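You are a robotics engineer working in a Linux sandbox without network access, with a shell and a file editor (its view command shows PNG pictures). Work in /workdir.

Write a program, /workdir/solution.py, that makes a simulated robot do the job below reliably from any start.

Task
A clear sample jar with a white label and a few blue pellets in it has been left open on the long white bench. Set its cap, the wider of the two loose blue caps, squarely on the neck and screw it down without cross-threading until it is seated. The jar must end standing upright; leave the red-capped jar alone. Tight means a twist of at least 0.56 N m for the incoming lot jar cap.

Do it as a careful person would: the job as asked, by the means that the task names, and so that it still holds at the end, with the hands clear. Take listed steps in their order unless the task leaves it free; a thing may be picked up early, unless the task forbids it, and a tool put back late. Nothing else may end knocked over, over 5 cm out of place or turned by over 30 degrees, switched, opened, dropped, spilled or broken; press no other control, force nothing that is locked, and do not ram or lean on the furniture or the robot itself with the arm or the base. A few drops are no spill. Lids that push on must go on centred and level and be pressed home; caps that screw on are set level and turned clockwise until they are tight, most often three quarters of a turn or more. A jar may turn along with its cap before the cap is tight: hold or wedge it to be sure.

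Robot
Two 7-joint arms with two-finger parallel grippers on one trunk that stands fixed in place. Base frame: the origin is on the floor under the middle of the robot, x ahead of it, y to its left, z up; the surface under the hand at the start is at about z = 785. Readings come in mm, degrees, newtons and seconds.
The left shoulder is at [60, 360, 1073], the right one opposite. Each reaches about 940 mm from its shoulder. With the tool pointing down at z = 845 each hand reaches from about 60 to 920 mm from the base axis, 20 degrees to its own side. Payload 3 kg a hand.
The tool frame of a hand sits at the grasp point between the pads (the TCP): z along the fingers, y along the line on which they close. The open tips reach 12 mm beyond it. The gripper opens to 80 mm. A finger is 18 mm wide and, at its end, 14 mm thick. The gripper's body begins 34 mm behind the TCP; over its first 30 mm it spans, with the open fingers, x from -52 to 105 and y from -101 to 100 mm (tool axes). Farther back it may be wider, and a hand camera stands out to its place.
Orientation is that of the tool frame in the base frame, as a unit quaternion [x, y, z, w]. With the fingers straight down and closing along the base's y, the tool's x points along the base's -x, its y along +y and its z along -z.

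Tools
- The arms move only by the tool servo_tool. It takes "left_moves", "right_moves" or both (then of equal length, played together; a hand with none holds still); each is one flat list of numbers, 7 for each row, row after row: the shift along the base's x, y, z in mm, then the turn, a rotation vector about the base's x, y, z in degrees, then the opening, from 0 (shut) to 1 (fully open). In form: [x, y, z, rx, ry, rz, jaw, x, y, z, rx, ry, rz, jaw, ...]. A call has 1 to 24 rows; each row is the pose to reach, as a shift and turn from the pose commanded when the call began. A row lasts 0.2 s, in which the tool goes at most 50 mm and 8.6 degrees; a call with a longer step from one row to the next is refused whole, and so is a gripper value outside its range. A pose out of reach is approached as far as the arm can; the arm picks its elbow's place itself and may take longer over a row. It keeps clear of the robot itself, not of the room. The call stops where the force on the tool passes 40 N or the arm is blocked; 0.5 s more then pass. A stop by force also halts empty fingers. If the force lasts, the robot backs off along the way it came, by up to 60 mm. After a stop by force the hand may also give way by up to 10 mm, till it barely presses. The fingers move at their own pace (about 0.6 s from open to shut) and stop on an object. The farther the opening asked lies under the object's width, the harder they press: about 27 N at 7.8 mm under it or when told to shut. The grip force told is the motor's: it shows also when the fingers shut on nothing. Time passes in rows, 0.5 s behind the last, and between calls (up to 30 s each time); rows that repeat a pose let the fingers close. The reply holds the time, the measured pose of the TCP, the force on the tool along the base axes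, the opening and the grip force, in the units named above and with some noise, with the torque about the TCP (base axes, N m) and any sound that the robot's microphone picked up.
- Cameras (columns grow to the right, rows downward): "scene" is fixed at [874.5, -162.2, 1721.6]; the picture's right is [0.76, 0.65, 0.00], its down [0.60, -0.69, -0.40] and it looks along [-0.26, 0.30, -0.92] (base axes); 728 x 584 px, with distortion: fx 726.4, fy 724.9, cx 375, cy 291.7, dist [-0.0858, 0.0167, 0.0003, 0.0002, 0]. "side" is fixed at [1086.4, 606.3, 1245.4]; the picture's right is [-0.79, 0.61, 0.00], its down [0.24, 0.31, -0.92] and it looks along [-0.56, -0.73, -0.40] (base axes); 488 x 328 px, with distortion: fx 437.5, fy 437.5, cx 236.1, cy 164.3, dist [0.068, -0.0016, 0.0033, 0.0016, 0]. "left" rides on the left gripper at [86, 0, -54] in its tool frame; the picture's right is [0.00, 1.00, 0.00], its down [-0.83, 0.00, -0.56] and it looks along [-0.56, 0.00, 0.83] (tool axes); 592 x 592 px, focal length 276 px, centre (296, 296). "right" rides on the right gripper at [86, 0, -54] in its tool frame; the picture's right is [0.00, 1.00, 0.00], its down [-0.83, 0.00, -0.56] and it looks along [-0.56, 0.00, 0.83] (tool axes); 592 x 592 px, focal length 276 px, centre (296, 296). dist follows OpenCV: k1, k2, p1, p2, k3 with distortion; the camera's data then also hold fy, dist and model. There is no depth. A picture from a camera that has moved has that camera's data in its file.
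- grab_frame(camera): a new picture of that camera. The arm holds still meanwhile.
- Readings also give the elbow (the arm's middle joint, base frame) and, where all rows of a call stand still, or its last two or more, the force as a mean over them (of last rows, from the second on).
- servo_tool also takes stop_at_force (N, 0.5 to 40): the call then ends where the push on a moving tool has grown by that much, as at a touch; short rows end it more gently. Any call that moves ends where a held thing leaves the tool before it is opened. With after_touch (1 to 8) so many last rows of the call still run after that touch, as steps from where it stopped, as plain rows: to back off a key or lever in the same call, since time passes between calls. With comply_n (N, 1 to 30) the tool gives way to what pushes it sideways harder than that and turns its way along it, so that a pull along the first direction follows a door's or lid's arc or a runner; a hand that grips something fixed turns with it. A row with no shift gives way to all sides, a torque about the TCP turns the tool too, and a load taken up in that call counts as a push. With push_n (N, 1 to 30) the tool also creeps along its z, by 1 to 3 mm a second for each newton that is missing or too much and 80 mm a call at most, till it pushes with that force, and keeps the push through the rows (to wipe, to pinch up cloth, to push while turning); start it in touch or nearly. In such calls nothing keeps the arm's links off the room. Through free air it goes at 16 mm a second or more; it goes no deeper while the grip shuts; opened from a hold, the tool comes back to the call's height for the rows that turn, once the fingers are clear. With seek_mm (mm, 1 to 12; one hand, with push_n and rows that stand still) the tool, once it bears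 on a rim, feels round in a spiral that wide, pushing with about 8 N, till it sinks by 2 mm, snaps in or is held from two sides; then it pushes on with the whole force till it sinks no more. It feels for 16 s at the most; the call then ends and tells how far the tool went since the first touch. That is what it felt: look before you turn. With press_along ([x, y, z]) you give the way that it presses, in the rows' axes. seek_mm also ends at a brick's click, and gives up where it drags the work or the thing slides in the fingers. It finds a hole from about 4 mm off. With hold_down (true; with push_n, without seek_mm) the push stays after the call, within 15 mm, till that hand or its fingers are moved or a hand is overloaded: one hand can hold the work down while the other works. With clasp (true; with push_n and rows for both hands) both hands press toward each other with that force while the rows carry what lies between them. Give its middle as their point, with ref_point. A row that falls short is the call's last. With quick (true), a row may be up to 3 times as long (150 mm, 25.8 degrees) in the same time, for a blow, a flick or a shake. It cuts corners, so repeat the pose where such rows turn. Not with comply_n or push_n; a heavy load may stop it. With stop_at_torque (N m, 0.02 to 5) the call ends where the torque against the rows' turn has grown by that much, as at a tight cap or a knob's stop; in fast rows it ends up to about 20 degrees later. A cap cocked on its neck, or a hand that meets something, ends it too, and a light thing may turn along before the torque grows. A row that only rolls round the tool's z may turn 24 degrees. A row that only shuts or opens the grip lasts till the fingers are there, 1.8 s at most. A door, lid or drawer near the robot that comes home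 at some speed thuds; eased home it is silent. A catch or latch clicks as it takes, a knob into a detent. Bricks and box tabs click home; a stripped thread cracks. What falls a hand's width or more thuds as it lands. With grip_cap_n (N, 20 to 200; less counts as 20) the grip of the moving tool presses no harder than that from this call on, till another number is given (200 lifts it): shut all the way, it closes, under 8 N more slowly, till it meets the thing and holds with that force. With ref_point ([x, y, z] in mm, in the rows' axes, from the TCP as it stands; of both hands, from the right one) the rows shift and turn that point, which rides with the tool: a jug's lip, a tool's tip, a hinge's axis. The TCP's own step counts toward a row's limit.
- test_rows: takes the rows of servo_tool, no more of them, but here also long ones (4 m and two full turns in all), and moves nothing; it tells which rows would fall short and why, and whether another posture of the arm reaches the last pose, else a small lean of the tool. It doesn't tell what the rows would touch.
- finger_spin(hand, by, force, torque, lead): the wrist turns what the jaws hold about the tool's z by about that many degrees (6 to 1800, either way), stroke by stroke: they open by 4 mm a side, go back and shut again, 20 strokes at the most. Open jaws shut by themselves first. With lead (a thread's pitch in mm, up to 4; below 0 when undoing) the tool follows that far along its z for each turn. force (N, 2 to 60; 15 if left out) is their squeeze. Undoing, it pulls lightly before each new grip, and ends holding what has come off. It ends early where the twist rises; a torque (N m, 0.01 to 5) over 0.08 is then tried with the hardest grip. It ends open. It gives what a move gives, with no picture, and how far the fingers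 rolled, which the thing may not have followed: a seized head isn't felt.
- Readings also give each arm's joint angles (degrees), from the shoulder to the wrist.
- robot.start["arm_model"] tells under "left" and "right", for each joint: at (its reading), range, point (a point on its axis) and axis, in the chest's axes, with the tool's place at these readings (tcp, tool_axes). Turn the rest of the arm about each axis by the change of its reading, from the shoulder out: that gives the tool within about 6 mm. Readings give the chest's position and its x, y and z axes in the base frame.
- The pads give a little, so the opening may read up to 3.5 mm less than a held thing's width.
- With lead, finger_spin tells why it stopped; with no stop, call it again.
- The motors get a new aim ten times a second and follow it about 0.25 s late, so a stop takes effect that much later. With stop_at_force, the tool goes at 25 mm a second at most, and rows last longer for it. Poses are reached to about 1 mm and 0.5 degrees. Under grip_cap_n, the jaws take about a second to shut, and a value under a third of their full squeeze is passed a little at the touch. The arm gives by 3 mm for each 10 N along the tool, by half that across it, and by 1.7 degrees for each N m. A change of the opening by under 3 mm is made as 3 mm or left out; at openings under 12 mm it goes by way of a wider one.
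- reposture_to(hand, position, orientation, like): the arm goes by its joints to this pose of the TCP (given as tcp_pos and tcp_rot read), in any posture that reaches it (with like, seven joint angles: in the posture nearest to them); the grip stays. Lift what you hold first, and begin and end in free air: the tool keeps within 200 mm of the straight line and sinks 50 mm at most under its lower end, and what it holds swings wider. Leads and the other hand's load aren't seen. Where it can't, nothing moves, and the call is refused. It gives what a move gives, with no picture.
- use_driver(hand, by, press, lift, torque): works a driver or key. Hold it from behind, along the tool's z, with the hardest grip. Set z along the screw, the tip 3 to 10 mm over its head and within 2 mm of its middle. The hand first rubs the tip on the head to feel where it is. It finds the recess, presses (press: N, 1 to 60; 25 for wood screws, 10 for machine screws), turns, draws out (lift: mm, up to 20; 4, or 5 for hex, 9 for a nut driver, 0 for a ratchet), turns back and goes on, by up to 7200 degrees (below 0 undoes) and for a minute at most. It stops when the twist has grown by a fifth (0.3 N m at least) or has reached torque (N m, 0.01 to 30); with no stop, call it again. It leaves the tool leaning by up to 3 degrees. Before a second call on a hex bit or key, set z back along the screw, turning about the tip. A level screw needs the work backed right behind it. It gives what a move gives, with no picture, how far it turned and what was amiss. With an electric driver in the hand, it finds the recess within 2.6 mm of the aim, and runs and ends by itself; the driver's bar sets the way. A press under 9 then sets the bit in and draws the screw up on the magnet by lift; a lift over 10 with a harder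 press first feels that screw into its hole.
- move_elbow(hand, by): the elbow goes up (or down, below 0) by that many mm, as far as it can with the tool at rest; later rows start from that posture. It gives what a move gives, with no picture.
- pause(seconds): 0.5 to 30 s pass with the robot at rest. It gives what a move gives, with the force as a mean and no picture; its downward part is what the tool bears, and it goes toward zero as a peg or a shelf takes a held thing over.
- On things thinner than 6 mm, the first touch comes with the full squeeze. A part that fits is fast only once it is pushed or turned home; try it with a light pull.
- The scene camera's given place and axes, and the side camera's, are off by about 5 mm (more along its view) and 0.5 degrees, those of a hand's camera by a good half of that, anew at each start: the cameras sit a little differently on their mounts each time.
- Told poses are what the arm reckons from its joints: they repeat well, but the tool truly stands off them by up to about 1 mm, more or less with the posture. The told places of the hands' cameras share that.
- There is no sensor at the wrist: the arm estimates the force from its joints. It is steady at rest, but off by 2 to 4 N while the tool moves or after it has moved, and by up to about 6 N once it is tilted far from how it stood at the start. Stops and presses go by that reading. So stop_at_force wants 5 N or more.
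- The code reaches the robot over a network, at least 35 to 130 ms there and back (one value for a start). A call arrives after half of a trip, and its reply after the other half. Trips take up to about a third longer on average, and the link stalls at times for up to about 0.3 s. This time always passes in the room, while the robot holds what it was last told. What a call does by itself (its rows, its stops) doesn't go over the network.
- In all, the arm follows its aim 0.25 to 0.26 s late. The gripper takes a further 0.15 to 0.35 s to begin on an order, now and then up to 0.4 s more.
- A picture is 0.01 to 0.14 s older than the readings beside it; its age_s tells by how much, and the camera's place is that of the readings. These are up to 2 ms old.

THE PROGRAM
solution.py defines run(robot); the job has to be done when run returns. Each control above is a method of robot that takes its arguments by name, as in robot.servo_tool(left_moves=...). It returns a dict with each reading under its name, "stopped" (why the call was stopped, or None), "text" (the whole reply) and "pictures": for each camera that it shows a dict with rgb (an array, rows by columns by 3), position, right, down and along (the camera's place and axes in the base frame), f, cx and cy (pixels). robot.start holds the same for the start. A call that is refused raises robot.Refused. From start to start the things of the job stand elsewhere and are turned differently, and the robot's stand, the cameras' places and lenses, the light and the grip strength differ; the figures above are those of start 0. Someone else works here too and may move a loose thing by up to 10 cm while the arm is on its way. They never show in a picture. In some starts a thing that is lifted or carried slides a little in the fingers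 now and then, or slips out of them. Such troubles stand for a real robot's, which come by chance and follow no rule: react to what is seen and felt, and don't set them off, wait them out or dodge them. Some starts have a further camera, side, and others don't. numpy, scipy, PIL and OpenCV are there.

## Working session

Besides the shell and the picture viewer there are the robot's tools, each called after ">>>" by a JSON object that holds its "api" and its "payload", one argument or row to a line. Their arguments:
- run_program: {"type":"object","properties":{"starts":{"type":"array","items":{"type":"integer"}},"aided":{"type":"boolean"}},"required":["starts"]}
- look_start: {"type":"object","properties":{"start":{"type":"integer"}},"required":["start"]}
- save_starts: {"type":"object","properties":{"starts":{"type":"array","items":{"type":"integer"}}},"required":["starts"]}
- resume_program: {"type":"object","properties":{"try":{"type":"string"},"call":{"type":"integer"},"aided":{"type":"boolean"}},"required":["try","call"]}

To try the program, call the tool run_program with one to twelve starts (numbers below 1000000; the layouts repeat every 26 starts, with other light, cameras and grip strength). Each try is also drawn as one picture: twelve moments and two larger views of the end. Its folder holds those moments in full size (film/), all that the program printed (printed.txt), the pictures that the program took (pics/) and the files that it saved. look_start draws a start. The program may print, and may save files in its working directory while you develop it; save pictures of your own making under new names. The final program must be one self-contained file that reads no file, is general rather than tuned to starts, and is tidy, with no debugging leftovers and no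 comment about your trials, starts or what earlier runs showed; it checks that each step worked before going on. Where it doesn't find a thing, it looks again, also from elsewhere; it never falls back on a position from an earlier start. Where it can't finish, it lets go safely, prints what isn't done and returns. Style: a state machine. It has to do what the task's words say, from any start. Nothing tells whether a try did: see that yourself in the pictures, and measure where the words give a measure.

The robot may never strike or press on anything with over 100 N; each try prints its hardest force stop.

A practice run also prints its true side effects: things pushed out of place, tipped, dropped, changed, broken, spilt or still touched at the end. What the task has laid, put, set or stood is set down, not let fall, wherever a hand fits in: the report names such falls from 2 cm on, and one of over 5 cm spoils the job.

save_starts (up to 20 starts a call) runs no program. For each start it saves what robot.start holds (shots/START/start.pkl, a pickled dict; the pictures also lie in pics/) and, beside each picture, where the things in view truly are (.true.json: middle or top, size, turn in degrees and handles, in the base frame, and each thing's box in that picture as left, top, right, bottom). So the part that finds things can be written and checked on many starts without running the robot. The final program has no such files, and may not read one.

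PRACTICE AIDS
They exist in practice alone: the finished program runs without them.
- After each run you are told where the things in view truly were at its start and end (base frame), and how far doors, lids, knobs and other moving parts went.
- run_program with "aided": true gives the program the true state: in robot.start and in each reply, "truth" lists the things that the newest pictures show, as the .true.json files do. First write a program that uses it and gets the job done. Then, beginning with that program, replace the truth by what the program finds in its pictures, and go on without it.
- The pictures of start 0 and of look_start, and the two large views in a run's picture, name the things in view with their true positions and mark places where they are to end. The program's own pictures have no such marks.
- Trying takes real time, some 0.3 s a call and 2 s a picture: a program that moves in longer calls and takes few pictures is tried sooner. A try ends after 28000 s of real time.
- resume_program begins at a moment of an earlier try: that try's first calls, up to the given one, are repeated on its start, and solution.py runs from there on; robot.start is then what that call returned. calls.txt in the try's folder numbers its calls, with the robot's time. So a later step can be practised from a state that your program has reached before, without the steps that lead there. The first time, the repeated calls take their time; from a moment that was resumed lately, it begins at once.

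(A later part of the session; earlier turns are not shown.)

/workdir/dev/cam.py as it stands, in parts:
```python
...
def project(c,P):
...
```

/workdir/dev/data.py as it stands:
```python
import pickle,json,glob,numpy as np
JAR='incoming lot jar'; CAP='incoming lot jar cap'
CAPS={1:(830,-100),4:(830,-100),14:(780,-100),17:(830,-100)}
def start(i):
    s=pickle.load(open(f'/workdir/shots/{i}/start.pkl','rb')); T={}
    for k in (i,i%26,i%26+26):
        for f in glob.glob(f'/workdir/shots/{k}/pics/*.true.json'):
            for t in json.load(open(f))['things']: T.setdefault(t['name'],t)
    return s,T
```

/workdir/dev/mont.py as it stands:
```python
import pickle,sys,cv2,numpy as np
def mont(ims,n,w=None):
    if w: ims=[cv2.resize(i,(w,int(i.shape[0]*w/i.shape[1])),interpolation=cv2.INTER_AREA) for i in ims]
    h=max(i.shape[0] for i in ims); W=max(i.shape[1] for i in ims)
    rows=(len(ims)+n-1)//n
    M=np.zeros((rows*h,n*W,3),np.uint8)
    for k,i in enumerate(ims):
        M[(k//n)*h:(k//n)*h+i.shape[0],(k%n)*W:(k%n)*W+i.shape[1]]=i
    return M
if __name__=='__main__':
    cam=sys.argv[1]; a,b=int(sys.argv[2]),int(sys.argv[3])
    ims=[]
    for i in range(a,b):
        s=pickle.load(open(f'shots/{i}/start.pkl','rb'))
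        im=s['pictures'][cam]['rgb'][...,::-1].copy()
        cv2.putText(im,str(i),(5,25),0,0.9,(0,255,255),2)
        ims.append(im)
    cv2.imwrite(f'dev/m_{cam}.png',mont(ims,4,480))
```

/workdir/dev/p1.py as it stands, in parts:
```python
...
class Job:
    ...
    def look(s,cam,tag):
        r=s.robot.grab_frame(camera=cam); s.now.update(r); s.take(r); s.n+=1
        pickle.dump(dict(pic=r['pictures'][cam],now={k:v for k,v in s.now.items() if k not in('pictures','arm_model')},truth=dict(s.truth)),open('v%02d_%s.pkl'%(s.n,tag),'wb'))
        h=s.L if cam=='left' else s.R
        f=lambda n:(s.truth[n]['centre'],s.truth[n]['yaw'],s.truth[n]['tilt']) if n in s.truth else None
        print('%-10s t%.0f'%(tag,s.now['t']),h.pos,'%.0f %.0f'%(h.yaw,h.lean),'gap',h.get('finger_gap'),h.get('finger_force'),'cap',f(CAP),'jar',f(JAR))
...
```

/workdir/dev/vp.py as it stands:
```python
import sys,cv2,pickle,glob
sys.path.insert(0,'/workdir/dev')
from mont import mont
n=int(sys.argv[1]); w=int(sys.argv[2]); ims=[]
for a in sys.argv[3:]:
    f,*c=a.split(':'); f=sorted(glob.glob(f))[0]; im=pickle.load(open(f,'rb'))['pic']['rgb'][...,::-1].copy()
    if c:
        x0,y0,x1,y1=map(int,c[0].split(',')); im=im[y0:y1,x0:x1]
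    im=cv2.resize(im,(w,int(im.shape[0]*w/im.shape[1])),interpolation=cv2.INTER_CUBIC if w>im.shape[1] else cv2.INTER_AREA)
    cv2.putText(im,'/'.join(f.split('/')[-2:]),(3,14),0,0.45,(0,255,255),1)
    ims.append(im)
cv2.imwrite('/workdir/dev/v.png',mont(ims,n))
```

```bash
cd /workdir; ls runs/012_start0 runs/004_start11 runs/006_start11; cat runs/012_start0/printed.txt | head -60; python dev/vp.py 3 500 'runs/012_start0/v01*' 'runs/012_start0/v02*' 'runs/012_start0/v03*' 'runs/012_start0/v04*' 'runs/012_start0/v05*' 'runs/012_start0/v06*' 'runs/012_start0/v07*' 'runs/012_start0/v08*' 'runs/012_start0/v09*'
```

```text
runs/004_start11:
a2.pkl
a3.pkl
a4.pkl
a5.pkl
calls.txt
film
film.png
pics
printed.txt
solution.py

runs/006_start11:
calls.txt
film
film.png
l0.pkl
l1.pkl
l2.pkl
pics
printed.txt
r0.pkl
r1.pkl
solution.py

runs/012_start0:
calls.txt
film
film.png
pics
printed.txt
solution.py
v01_survey.pkl
v02_survey.pkl
v03_caphigh.pkl
v04_caplow.pkl
v05_capgrip.pkl
v06_capcarry.pkl
v07_capparked.pkl
v08_jarhigh.pkl
v09_jarpre.pkl
v10_jarin.pkl
v11_jargrip.pkl
v12_jarcarry.pkl
v13_jarleft.pkl
v14_jartop.pkl
v15_jarA.pkl
v16_jarB.pkl
v17_jarref.pkl
v18_cap2high.pkl
v19_cap2low.pkl
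v20_capref.pkl
v21_caplift.pkl
v22_capover.pkl
v23_capnear.pkl
v24_capset.pkl
v25_rundown.pkl
v26_rundown.pkl
v27_capped.pkl
v28_holdpre.pkl
v29_hold.pkl
v30_turnpre.pkl
v31_turnin.pkl
v32_stroke.pkl
v33_stroke.pkl
v34_stroke.pkl
v35_stroke.pkl
v36_stroke.pkl
v37_tight.pkl
v38_backcarry.pkl
v39_backleft.pkl
survey     t1 [ 640.  -199.7 1000.2] 0 0 gap 80.0 0.1 cap ([780.0, -100.0, 792.0], -90.0, 0) jar ([877.0, 130.0, 827.0], -132.0, 0)
survey     t3 [ 600.4  260.5 1039.9] 0 -0 gap 80.0 0.2 cap ([780.0, -100.0, 792.0], -90.0, 0) jar ([877.0, 130.0, 827.0], -132.0, 0)
caphigh    t5 [779.6 -99.5 925. ] 40 15 gap 80.0 0.1 cap ([780.0, -100.0, 792.0], -90.0, 0) jar ([877.0, 130.0, 827.0], -132.0, 0)
caplow     t6 [ 781.1 -100.2  839.8] 40 15 gap 80.0 0.1 cap ([780.0, -100.0, 792.0], -90.0, 0) jar ([877.0, 130.0, 827.0], -132.0, 0)
capgrip    t10 [779.5 -99.9 800.8] 40 15 gap 54.7 26.9 cap ([780.0, -100.0, 793.0], -90.0, 0) jar ([877.0, 130.0, 827.0], -132.0, 0)
capcarry   t12 [ 719.9 -210.3  812.2] 55 15 gap 54.7 27.0 cap ([721.0, -211.0, 804.0], -75.0, 1) jar ([877.0, 130.0, 827.0], -132.0, 0)
   STOP right stopped in row 5 (right hand): the force on the tool changed by as much as was asked; the 
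capparked  t20 [ 720.3 -209.   925. ] 145 0 gap 79.7 0.1 cap ([721.0, -210.0, 792.0], -75.0, 0) jar ([877.0, 130.0, 827.0], -132.0, 0)
jarhigh    t25 [823.1 204.9 960. ] 126 -75 gap 80.0 0.1 cap ([721.0, -210.0, 792.0], -75.0, 0) jar ([877.0, 130.0, 827.0], -132.0, 0)
jarpre     t27 [834.9 188.9 854.9] 126 -75 gap 80.0 0.1 cap ([721.0, -210.0, 792.0], -75.0, 0) jar ([877.0, 130.0, 827.0], -132.0, 0)
jarin      t29 [873.7 134.1 835. ] 126 -75 gap 80.0 0.1 cap ([721.0, -210.0, 792.0], -75.0, 0) jar ([877.0, 130.0, 827.0], -132.0, 0)
jargrip    t31 [873.6 133.8 835.3] 126 -75 gap 53.8 26.3 cap ([721.0, -210.0, 792.0], -75.0, 0) jar ([876.0, 129.0, 828.0], -131.0, 0)
jarcarry   t34 [719.    4.7 842.8] 105 -75 gap 53.8 25.9 cap ([721.0, -210.0, 792.0], -75.0, 0) jar ([720.0, -1.0, 834.0], -152.0, 0)
jarleft    t39 [700.8  70.5 854.8] 105 -75 gap 79.7 0.2 cap ([721.0, -210.0, 792.0], -75.0, 0) jar ([720.0, -1.0, 827.0], -152.0, 0)
jartop     t44 [720.1  -0.9 930.2] 55 -0 gap 79.7 0.0 cap ([721.0, -210.0, 792.0], -75.0, 0) jar ([720.0, -1.0, 827.0], -152.0, 0)
jarA       t47 [719.7  -1.6 845. ] 55 -0 gap 55.4 26.7 cap ([721.0, -210.0, 792.0], -75.0, 0) jar ([721.0, -2.0, 828.0], -152.0, 0)
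jarB       t54 [719.8  -1.4 844.6] 145 0 gap 55.4 26.6 cap ([721.0, -210.0, 792.0], -75.0, 0) jar ([720.0, -2.0, 827.0], -152.0, 0)
axis [719.8  -1.4]
jarref     t56 [720.2  -1.3 929.4] 145 0 gap 80.0 0.0 cap ([721.0, -210.0, 792.0], -75.0, 0) jar ([720.0, -2.0, 827.0], -152.0, 0)
cap2high   t58 [ 720.1 -208.7  926.2] 145 0 gap 80.0 0.1 cap ([721.0, -210.0, 792.0], -75.0, 0) jar ([720.0, -2.0, 827.0], -152.0, 0)
cap2low    t60 [ 721.1 -211.1  839.1] 145 0 gap 80.0 0.2 cap ([721.0, -210.0, 792.0], -75.0, 0) jar ([720.0, -2.0, 827.0], -152.0, 0)
capref     t63 [ 721.4 -209.4  799.8] 145 0 gap 55.4 27.0 cap ([721.0, -210.0, 793.0], -75.0, 0) jar ([720.0, -2.0, 827.0], -152.0, 0)
cap offset [-0.4  0.3]
   STOP right stopped in row 5 (right hand): the held thing left the tool; the commanded pose is now the
caplift    t65 [ 720.5 -209.8  868.6] 145 -0 gap 0.6 0.1 cap ([722.0, -215.0, 792.0], -81.0, 0) jar ([720.0, -2.0, 827.0], -152.0, 0)
capover    t67 [720.5  -3.2 899.8] 145 -0 gap 0.0 20.6 cap ([722.0, -215.0, 792.0], -81.0, 0) jar ([720.0, -2.0, 827.0], -152.0, 0)
  err [ 0.4 -1.6]
  err [-0.2 -0.1]
capnear    t69 [720.4  -1.6 888. ] 145 0 gap 0.0 20.6 cap ([722.0, -215.0, 792.0], -81.0, 0) jar ([720.0, -2.0, 827.0], -152.0, 0)
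  err [0.  0.7] bottom 857.8000000000001
capset     t72 [720.2  -2.4 872.6] 145 0 gap 0.0 19.9 cap ([722.0, -215.0, 792.0], -81.0, 0) jar ([720.0, -2.0, 827.0], -152.0, 0)
rundown    t77 [722.7  -1.5 855.3] 40 1 gap 0.0 20.5 cap ([722.0, -215.0, 792.0], -81.0, 0) jar ([723.0, -2.0, 827.0], 120.0, 0)
rundown    t80 [722.6  -1.2 855.2] -64 0 gap 0.0 19.9 cap ([722.0, -215.0, 792.0], -81.0, 0) jar ([723.0, -1.0, 827.0], 16.0, 0)
[722.7  -1.2 855.7]
capped     t88 [719.8  -1.7 914.5] -65 0 gap 0.0 0.0 cap ([722.0, -215.0, 792.0], -81.0, 0) jar ([720.0, -2.0, 887.0], 16.0, 1)
holdpre    t96 [700.5  68.6 854.7] 105 -75 gap 79.7 0.1 cap ([722.0, -215.0, 792.0], -81.0, 0) jar ([758.0, -56.0, 944.0], -153.0, 39)
hold       t100 [719.2   2.2 835.4] 105 -75 gap 0.0 19.8 cap ([722.0, -215.0, 792.0], -81.0, 0) jar ([758.0, -55.0, 943.0], -153.0, 39)
turnpre    t100 [767.6 -69.6 966.3] 124 40 gap 0.0 0.1 cap ([722.0, -215.0, 792.0], -81.0, 0) jar ([758.0, -55.0, 943.0], -153.0, 39)
turnin     t103 [762.6 -61.5 873.4] 123 40 gap 1.6 0.0 cap ([722.0, -215.0, 792.0], -81.0, 0) jar ([751.0, -42.0, 853.0], -152.0, 46)
   118 [-7. -2. -0.]
   114 [19. 12. -0.]
   108 [ 2. 13. -0.]
   103 [14. -3. -0.]
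   99 [22. 10. -0.]
   94 [54. 11. -0.]
   89 [52. -5. -0.]
   84 [16. 22. -0.]
stroke     t114 [760.5 -63.2 873.9] 84 40 gap 0.0 20.2 cap ([722.0, -215.0, 792.0], -81.0, 0) jar ([752.0, -42.0, 855.0], -176.0, 45)
   119 [ 35. -13.  -0.]
   115 [ 40. -13.  -0.]
   110 [42. -8. -0.]
   105 [50.  6. -0.]
   100 [60.  2. -0.]
   95 [71.  1. -0.]
   90 [65. -5. -0.]
   86 [ 88. -15.  -0.]
stroke     t134 [757.5 -60.3 870.8] 86 40 gap 0.0 16.5 cap ([722.0, -215.0, 792.0], -81.0, 0) jar ([750.0, -38.0, 854.0], -173.0, 47)
   119 [46.  9. -0.]
   115 [41. -3. -0.]
   109 [ 50. -10.  -0.]
```

View /workdir/dev/v.png

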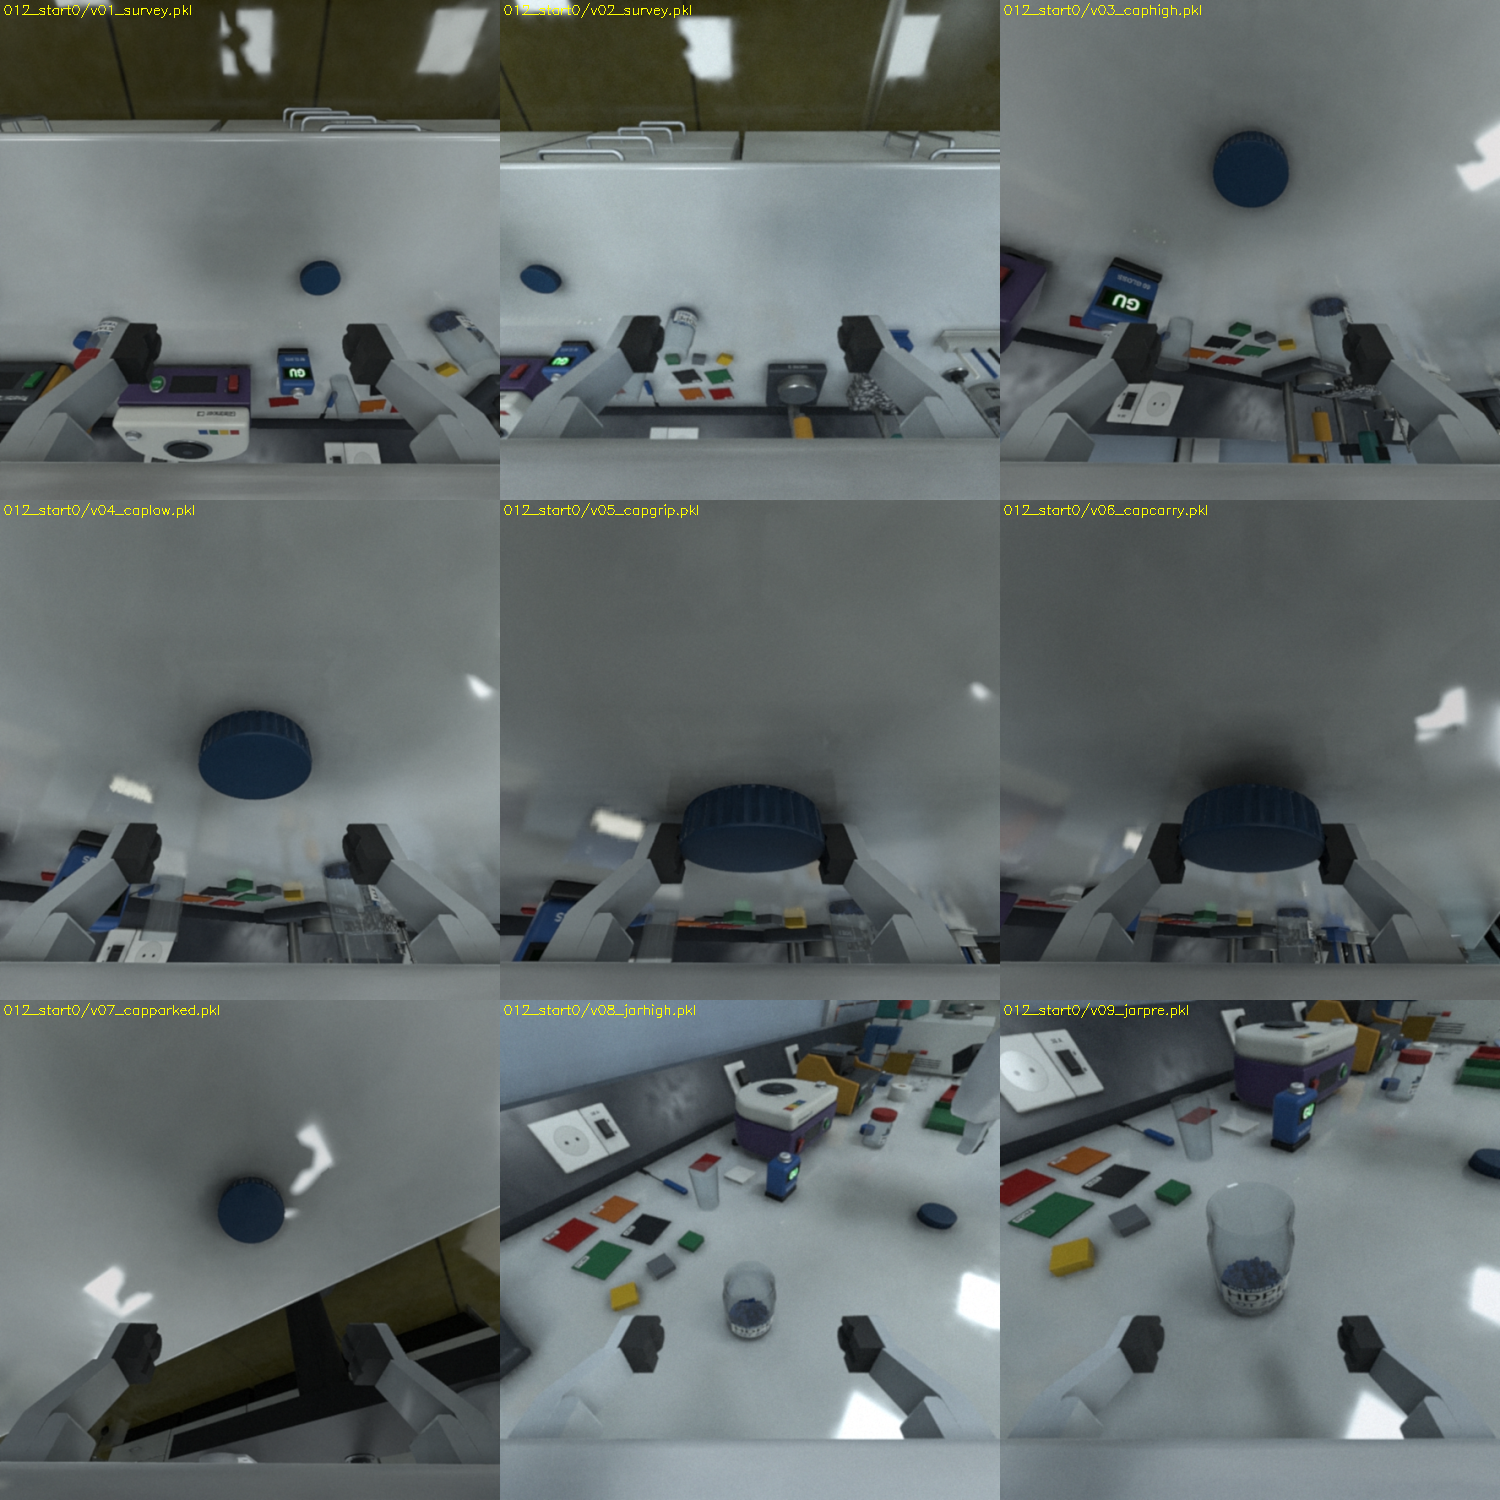

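View /workdir/start0/pics/000_scene.png

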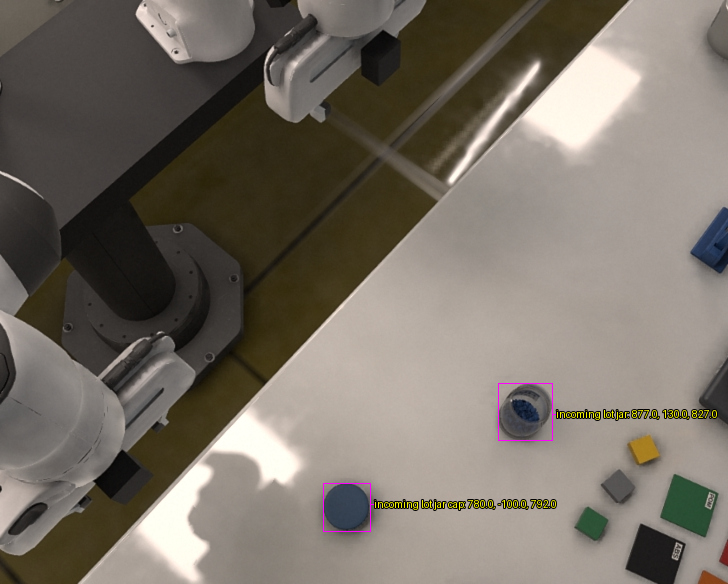

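```bash
cd /workdir; python dev/vp.py 4 420 'runs/012_start0/v10*' 'runs/012_start0/v11*' 'runs/012_start0/v12*' 'runs/012_start0/v13*' 'runs/012_start0/v14*' 'runs/012_start0/v15*' 'runs/012_start0/v16*' 'runs/012_start0/v17*' 'runs/012_start0/v18*' 'runs/012_start0/v19*' 'runs/012_start0/v20*' 'runs/012_start0/v21*'; cp dev/v.png dev/v1.png
cat > dev/crops.py <<'E'
import sys,cv2,numpy as np
sys.path.insert(0,'/workdir/dev')
from data import *; from cam import project; from mont import mont
ims=[]
for i in range(40):
    s,T=start(i); c=s['pictures']['scene']; u,v=project(c,np.array(T[JAR]['centre']))[0].astype(int)
    im=cv2.copyMakeBorder(c['rgb'][...,::-1],60,60,60,60,0)[v+10:v+110,u+10:u+110]
    im=cv2.resize(im,(200,200),interpolation=cv2.INTER_CUBIC); cv2.putText(im,str(i),(3,14),0,.5,(0,255,255),1); ims.append(im)
cv2.imwrite('/workdir/dev/v.png',mont(ims,8))
E
python dev/crops.py
```

```text
(no output)
```

View /workdir/dev/v1.png

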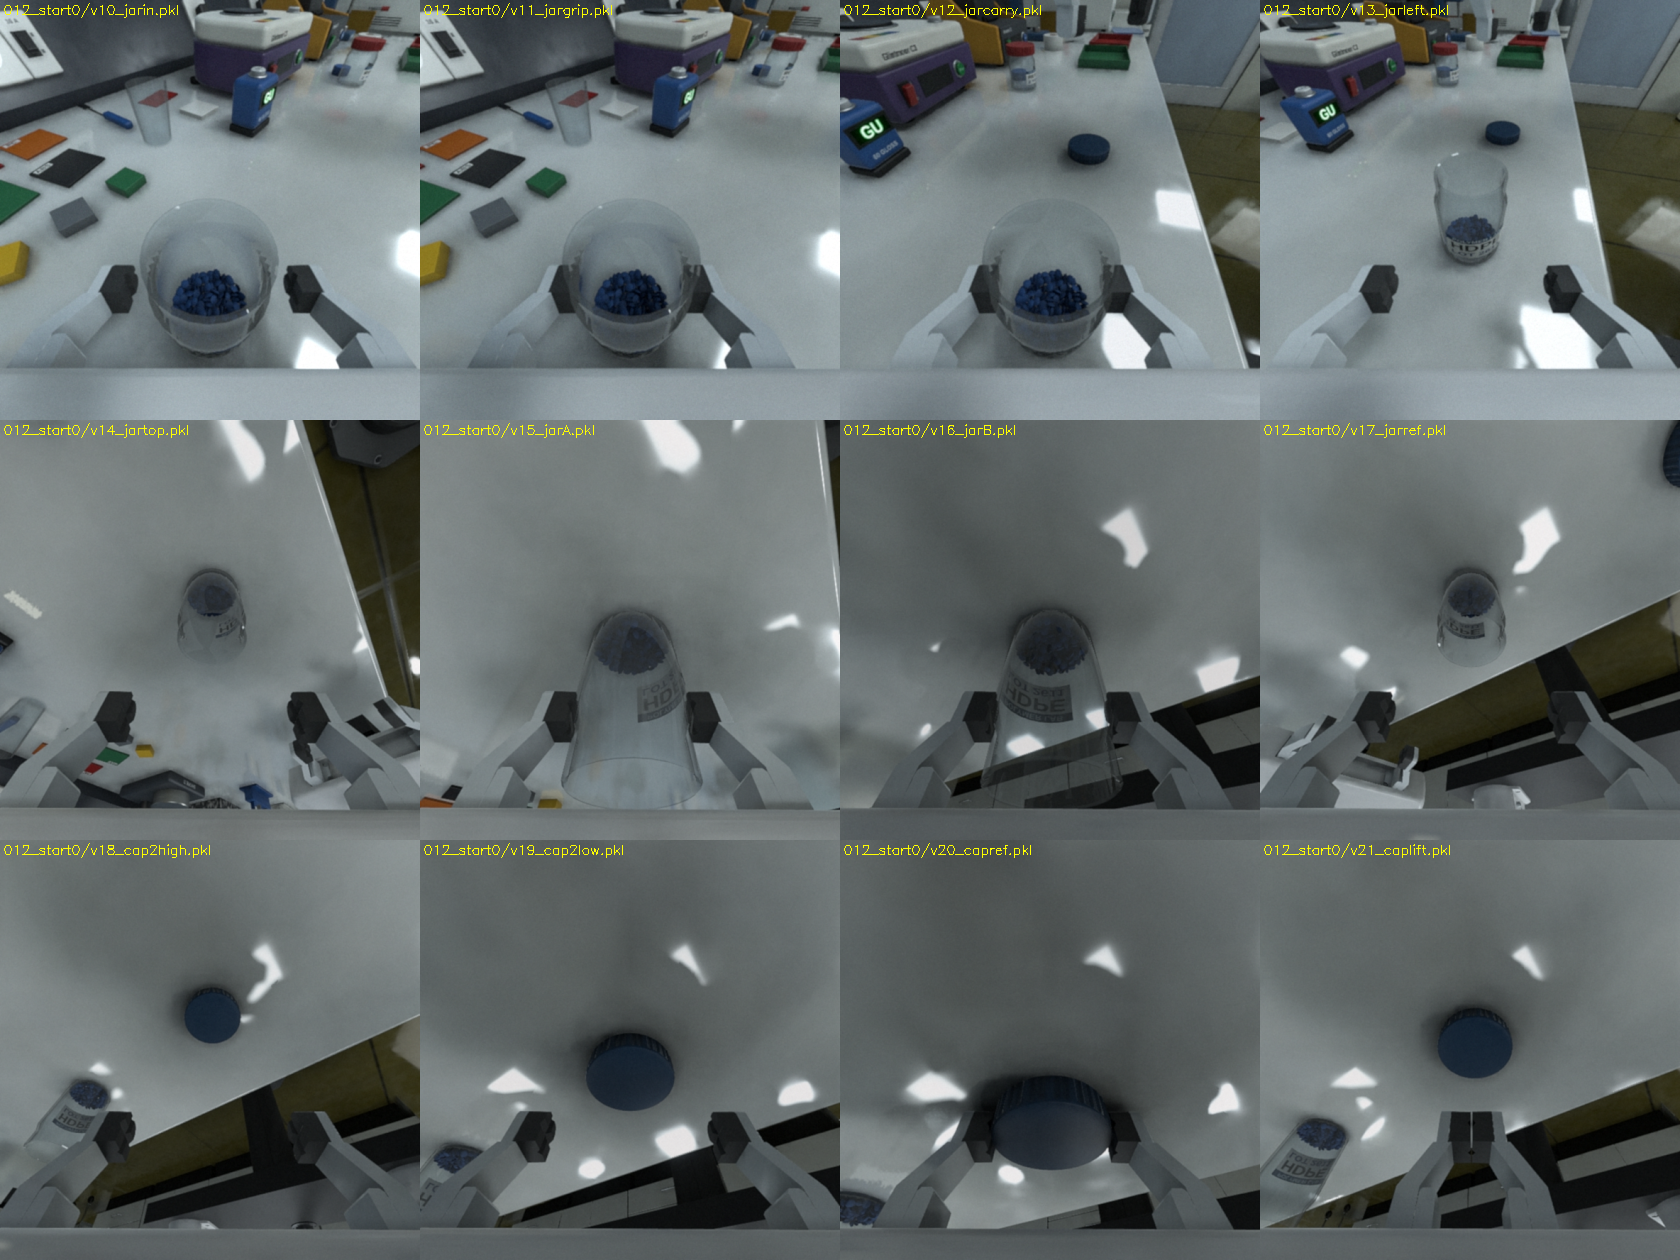

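View /workdir/dev/v.png

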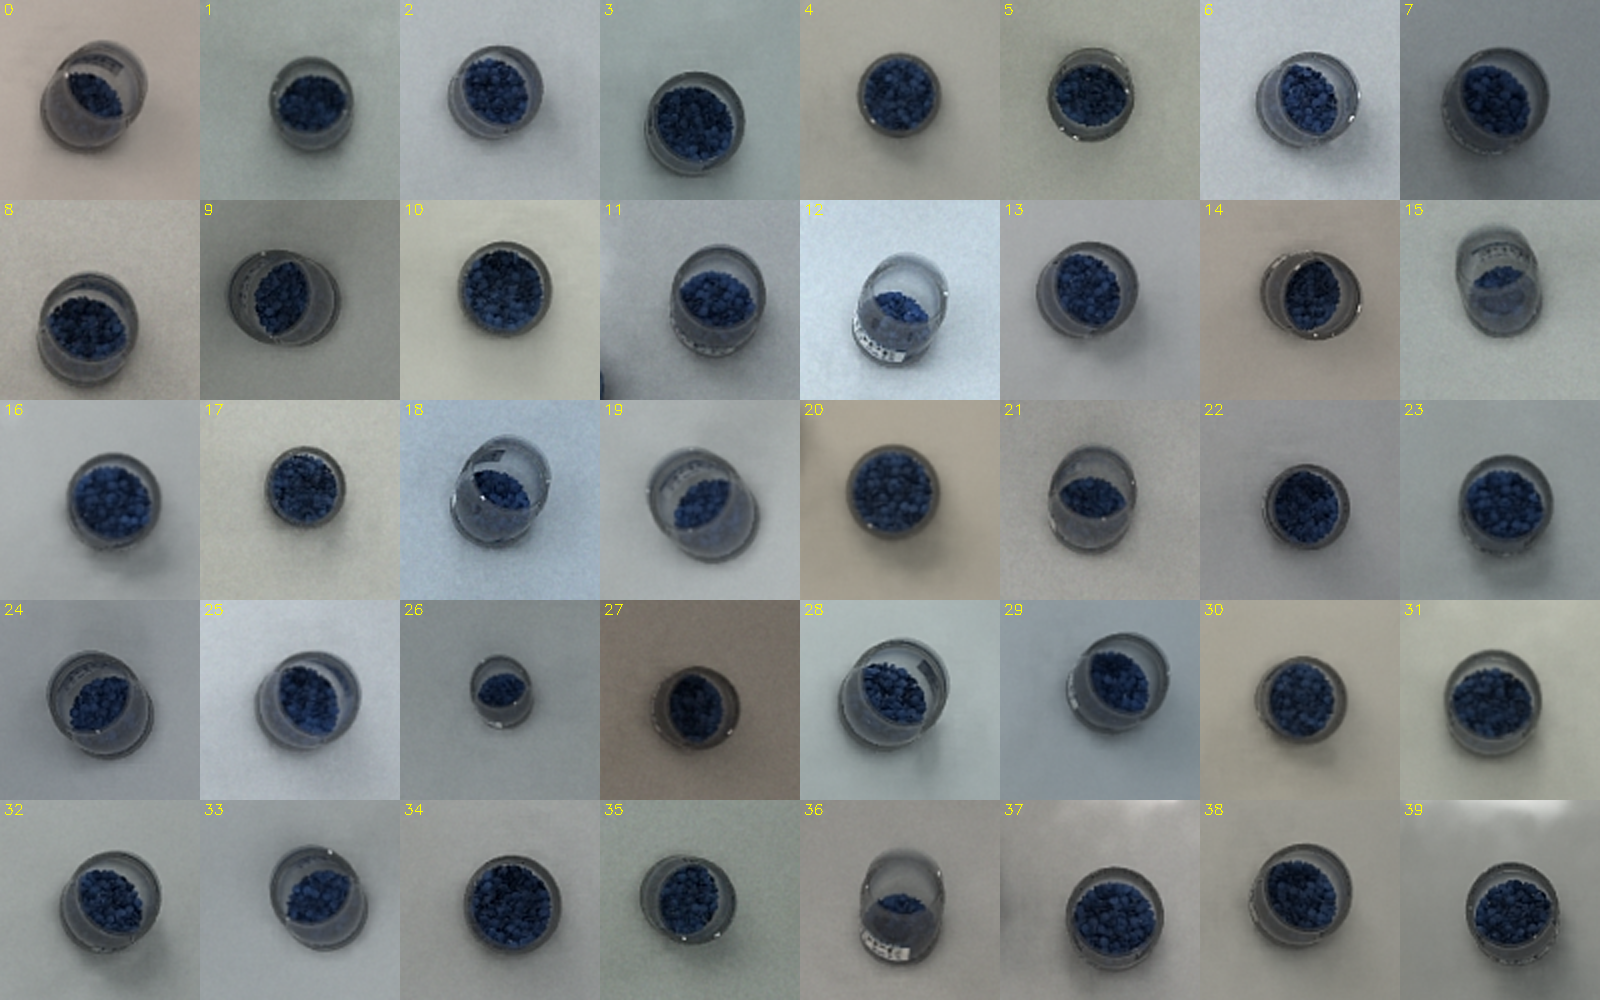

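```bash
cd /workdir; for r in 008 009 010; do echo == $r; cut -c1-220 runs/${r}_start11/printed.txt | tail -48; done; cat dev/e7.py
```

```text
== 008
OFF (0, 0) ([722.0, 8.0, 885.0], -90.0, 0) ([722.0, 7.0, 827.0], 35.0, 0)
[722.    7.4 874.1] [0.9, -1.4, 0.9]  ([722.0, 8.0, 869.0], -90.0, 0) ([722.0, 8.0, 828.0], 35.0, 0)
[722.2   7.5 874. ] [-0.3, -2.2, 5.6] ([722.0, 8.0, 869.0], -90.0, 0) ([722.0, 8.0, 828.0], 35.0, 0)
  up [721.9   6.7 894.7] [0.2, -2.7, -1.1] ([722.0, 7.0, 890.0], -90.0, 0) ([722.0, 7.0, 848.0], 35.0, 0)
OFF (3, 0) ([725.0, 7.0, 885.0], -90.0, 0) ([725.0, 7.0, 844.0], 35.0, 0)
[725.8   7.3 874. ] [-0.7, -3.2, 0.5]  ([726.0, 8.0, 869.0], -90.0, 0) ([726.0, 8.0, 828.0], 35.0, 0)
[725.9   7.4 873.9] [-2.4, -3.9, 6.5] ([726.0, 8.0, 869.0], -90.0, 0) ([726.0, 8.0, 827.0], 35.0, 0)
  up [726.    6.9 894. ] [-1.6, -2.5, 1.0] ([726.0, 7.0, 889.0], -90.0, 0) ([726.0, 7.0, 848.0], 35.0, 0)
OFF (0, 4) ([727.0, 11.0, 885.0], -90.0, 0) ([727.0, 11.0, 844.0], 35.0, 0)
[727.3  11.2 873.8] [-2.3, -2.2, 1.3]  ([727.0, 12.0, 869.0], -90.0, 0) ([727.0, 12.0, 828.0], 35.0, 0)
[727.3  10.9 873.7] [-3.1, -2.4, 5.6] ([727.0, 11.0, 869.0], -90.0, 0) ([727.0, 11.0, 827.0], 35.0, 0)
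  up [727.   10.1 894.9] [-2.3, -2.2, -0.5] ([727.0, 10.0, 890.0], -90.0, 0) ([727.0, 11.0, 848.0], 35.0, 0)
OFF (-5, 0) ([722.0, 11.0, 884.0], -90.0, 0) ([722.0, 11.0, 843.0], 35.0, 0)
[722.3  11.2 873.9] [-1.1, -2.6, 1.6]  ([722.0, 11.0, 869.0], -90.0, 0) ([722.0, 12.0, 828.0], 35.0, 0)
[722.4  11.3 873.8] [-1.5, -2.8, 5.3] ([722.0, 12.0, 869.0], -90.0, 0) ([722.0, 12.0, 827.0], 35.0, 0)
  up [722.9  10.5 895. ] [-1.3, -3.3, 1.0] ([723.0, 11.0, 891.0], -90.0, 0) ([723.0, 11.0, 849.0], 35.0, 0)
OFF (0, -6) ([722.0, 5.0, 885.0], -90.0, 0) ([722.0, 5.0, 843.0], 35.0, 0)
[722.7   5.  873.9] [-1.3, -2.3, 1.9]  ([723.0, 5.0, 869.0], -90.0, 0) ([723.0, 5.0, 828.0], 35.0, 0)
[722.8   5.1 873.9] [-2.0, -2.7, 5.0] ([723.0, 5.0, 869.0], -90.0, 0) ([723.0, 5.0, 827.0], 35.0, 0)
  up [722.8   4.2 895.7] [-0.4, -0.4, -0.7] ([723.0, 5.0, 891.0], -90.0, 0) ([723.0, 5.0, 849.0], 35.0, 0)
OFF (8, 0) ([730.0, 5.0, 885.0], -90.0, 0) ([730.0, 5.0, 844.0], 35.0, 0)
[730.1   4.5 873.7] [-1.1, -0.9, 2.9]  ([730.0, 5.0, 869.0], -90.0, 0) ([730.0, 5.0, 828.0], 35.0, 0)
[730.2   4.5 873.7] [-1.7, -1.2, 5.3] ([730.0, 5.0, 869.0], -90.0, 0) ([730.0, 5.0, 828.0], 35.0, 0)
  up [730.    4.2 896.5] [-1.1, -1.9, 0.6] ([730.0, 4.0, 892.0], -90.0, 0) ([730.0, 4.0, 850.0], 35.0, 0)
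== 009
OFF (10, 0) ([732.0, 8.0, 885.0], -90.0, 0) ([722.0, 7.0, 827.0], 35.0, 0)
[732.6   6.7 882.4] [-0.2, -0.6, 1.5]  ([732.0, 7.0, 878.0], -90.0, 0) ([722.0, 7.0, 828.0], 35.0, 0)
[732.5   7.  882.3] [0.3, -1.3, 6.0] ([732.0, 7.0, 877.0], -90.0, 0) ([722.0, 7.0, 827.0], 35.0, 0)
  up [732.2   7.  903.4] [-0.4, -1.0, 1.2] ([732.0, 7.0, 898.0], -90.0, 0) ([722.0, 7.0, 827.0], 35.0, 0)
OFF (0, 8) ([722.0, 15.0, 884.0], -90.0, 0) ([722.0, 7.0, 827.0], 35.0, 0)
[722.2  15.2 882.4] [0.2, -2.4, 2.2]  ([722.0, 16.0, 878.0], -90.0, 0) ([722.0, 7.0, 828.0], 35.0, 0)
[722.4  15.4 882.3] [-0.6, -3.1, 7.0] ([722.0, 16.0, 877.0], -90.0, 0) ([722.0, 7.0, 827.0], 35.0, 0)
  up [722.2  14.8 903.6] [1.3, -2.1, 2.0] ([722.0, 15.0, 899.0], -90.0, 0) ([722.0, 7.0, 827.0], 35.0, 0)
OFF (-6, 0) ([717.0, 8.0, 885.0], -90.0, 0) ([722.0, 7.0, 827.0], 35.0, 0)
[717.2   7.5 882.2] [-1.7, -1.4, 1.5]  ([717.0, 8.0, 877.0], -90.0, 0) ([722.0, 7.0, 828.0], 35.0, 0)
[717.2   7.7 882.2] [-3.0, -2.3, 7.6] ([717.0, 8.0, 877.0], -90.0, 0) ([722.0, 7.0, 828.0], 35.0, 0)
  up [715.9   7.1 902.8] [-1.0, -2.3, -0.1] ([716.0, 7.0, 898.0], -90.0, 0) ([722.0, 7.0, 827.0], 35.0, 0)
OFF (0, -5) ([721.0, 3.0, 885.0], -90.0, 0) ([722.0, 7.0, 827.0], 35.0, 0)
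[722.    3.  882.4] [-1.2, -2.1, 1.9]  ([722.0, 3.0, 878.0], -90.0, 0) ([722.0, 7.0, 828.0], 35.0, 0)
[722.    2.9 882.2] [-2.2, -2.0, 6.2] ([722.0, 3.0, 877.0], -90.0, 0) ([722.0, 7.0, 828.0], 35.0, 0)
  up [722.1   2.6 903.5] [-0.8, -1.4, 0.9] ([722.0, 3.0, 899.0], -90.0, 0) ([722.0, 7.0, 827.0], 35.0, 0)
OFF (4, 0) ([725.0, 7.0, 885.0], -90.0, 0) ([722.0, 7.0, 827.0], 35.0, 0)
[725.7   7.3 882.2] [-1.4, -1.6, 2.7]  ([726.0, 7.0, 877.0], -90.0, 0) ([722.0, 7.0, 827.0], 35.0, 0)
[725.8   7.3 882.1] [-1.8, -1.9, 5.7] ([726.0, 8.0, 877.0], -90.0, 0) ([722.0, 7.0, 827.0], 35.0, 0)
  up [725.6   6.8 903.7] [-1.4, -1.3, 0.7] ([725.0, 7.0, 899.0], -90.0, 0) ([722.0, 7.0, 827.0], 35.0, 0)
OFF (0, 3) ([722.0, 11.0, 885.0], -90.0, 0) ([722.0, 7.0, 827.0], 35.0, 0)
[722.2   9.8 882.4] [0.4, -0.7, 2.1]  ([722.0, 10.0, 877.0], -90.0, 0) ([723.0, 7.0, 828.0], 35.0, 0)
[722.6   9.9 882.3] [-0.4, -1.6, 5.1] ([723.0, 10.0, 877.0], -90.0, 0) ([723.0, 7.0, 827.0], 35.0, 0)
  up [722.7   9.5 904.1] [-1.4, -0.4, 0.5] ([722.0, 10.0, 899.0], -90.0, 0) ([723.0, 7.0, 827.0], 35.0, 0)
OFF (-2, 0) ([721.0, 7.0, 885.0], -90.0, 1) ([723.0, 7.0, 827.0], 35.0, 0)
[721.4   6.5 882.5] [-1.0, -0.2, 2.0]  ([721.0, 7.0, 877.0], -90.0, 0) ([723.0, 7.0, 828.0], 35.0, 0)
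[721.8   6.8 882.4] [-1.2, -0.4, 5.8] ([722.0, 7.0, 877.0], -90.0, 0) ([723.0, 7.0, 828.0], 35.0, 0)
  up [720.4   6.2 902.9] [-1.2, -1.9, 0.5] ([720.0, 7.0, 898.0], -90.0, 1) ([723.0, 7.0, 827.0], 35.0, 0)
== 010
OFF (3, 2) ([725.0, 10.0, 885.0], -90.0, 0) ([722.0, 7.0, 827.0], 35.0, 0)
[724.9   9.4 882.3] [0.7, -1.0, 1.1]  ([725.0, 10.0, 877.0], -90.0, 0) ([722.0, 7.0, 827.0], 35.0, 0)
 t 33.2 right [721.1  14.6 882.4] rot [-0.13  0.51 91.94] F [-3.4, -5.1, 9.9] T [0.23, -0.07, 0.09] gap 54.6 31.7 stop None q [20.0, 52.4, 14.8, 67.6, -13.6, 62.0, -56.3]
    >> ['the right tool went since the first touch: [-3.7, 5.2, 0.2]']
[721.1  14.6 882.4] [-3.4, -5.1, 9.9] ([721.0, 15.0, 877.0], -88.0, 1) ([717.0, 10.0, 828.0], 36.0, 1)
def run(robot):
    b=B(robot); b.jaw['right']=0
    D=pose(90,0)
    for off in [(3,2)]:
        b.grab('right'); jar=np.array(b.truth[JAR]['centre']); 
        b.go('right',[jar[0]+off[0],jar[1]+off[1],890],D); b.go('right',[jar[0]+off[0],jar[1]+off[1],890],D); b.grab('right'); print('OFF',off,b.T(CAP),b.T(JAR))
        b.servo('right',[[0,0,-1.5*(i+1),0,0,0,0] for i in range(14)],stop_at_force=6); b.grab('right'); print(b.p('right'),b.last['right_wrist_force'],(b.last['stopped'] or '')[:17],b.T(CAP),b.T(JAR))
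        b.servo('right',[[0,0,0,0,0,0,0]]*5,push_n=8,seek_mm=6); b.show('right'); b.grab('right'); print(b.p('right'),b.last['right_wrist_force'],b.T(CAP),b.T(JAR))
```

```bash
cd /workdir; python - <<'E'
import sys; sys.path.insert(0,'dev')
from data import *
for i in range(26):
    s,T=start(i); j=T[JAR]['centre']; c=T[CAP]['centre']
    print(i,'jar',j[:2],T[JAR]['yaw'],'cap',c[:2],'d',np.round(np.hypot(j[0]-c[0],j[1]-c[1])),'rL',round(np.hypot(j[0]-60,j[1]-360)),'rR',round(np.hypot(c[0]-60,c[1]+360)),list(s['pictures']),s['left_tcp_pos'],s['right_tcp_pos'],s['pictures']['left']['f'],s['pictures']['left']['rgb'].shape,s['pictures']['scene']['rgb'].shape)
print({k:(v if k!='rgb' else v.shape) for k,v in s['pictures']['left'].items()})
print([k for k in s])
E
```

```text
0 jar [877.0, 130.0] -132.0 cap [780.0, -100.0] d 250.0 rL 849 rR 766 ['scene', 'right', 'left', 'side'] [533.9, 204.5, 1117.8] [627.3, -221.1, 1075.2] 276.1 (592, 592, 3) (584, 728, 3)
1 jar [902.0, 94.0] -41.0 cap [830.0, -100.0] d 207.0 rL 883 rR 813 ['scene', 'right', 'left', 'side'] [468.1, 274.0, 1152.3] [564.4, -223.6, 1149.5] 276.1 (592, 592, 3) (584, 728, 3)
2 jar [785.0, 131.0] -176.0 cap [780.0, -100.0] d 231.0 rL 760 rR 766 ['scene', 'right', 'left', 'side'] [536.5, 326.1, 1151.8] [649.2, -205.7, 1149.7] 276.1 (592, 592, 3) (584, 728, 3)
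3 jar [747.0, 135.0] -47.0 cap [730.0, -100.0] d 236.0 rL 723 rR 719 ['scene', 'right', 'left', 'side'] [468.1, 244.2, 1090.8] [580.7, -223.1, 1140.8] 276.1 (592, 592, 3) (584, 728, 3)Traceback (most recent call last):
  File "<stdin>", line 4, in <module>
KeyError: 'incoming lot jar cap'
```

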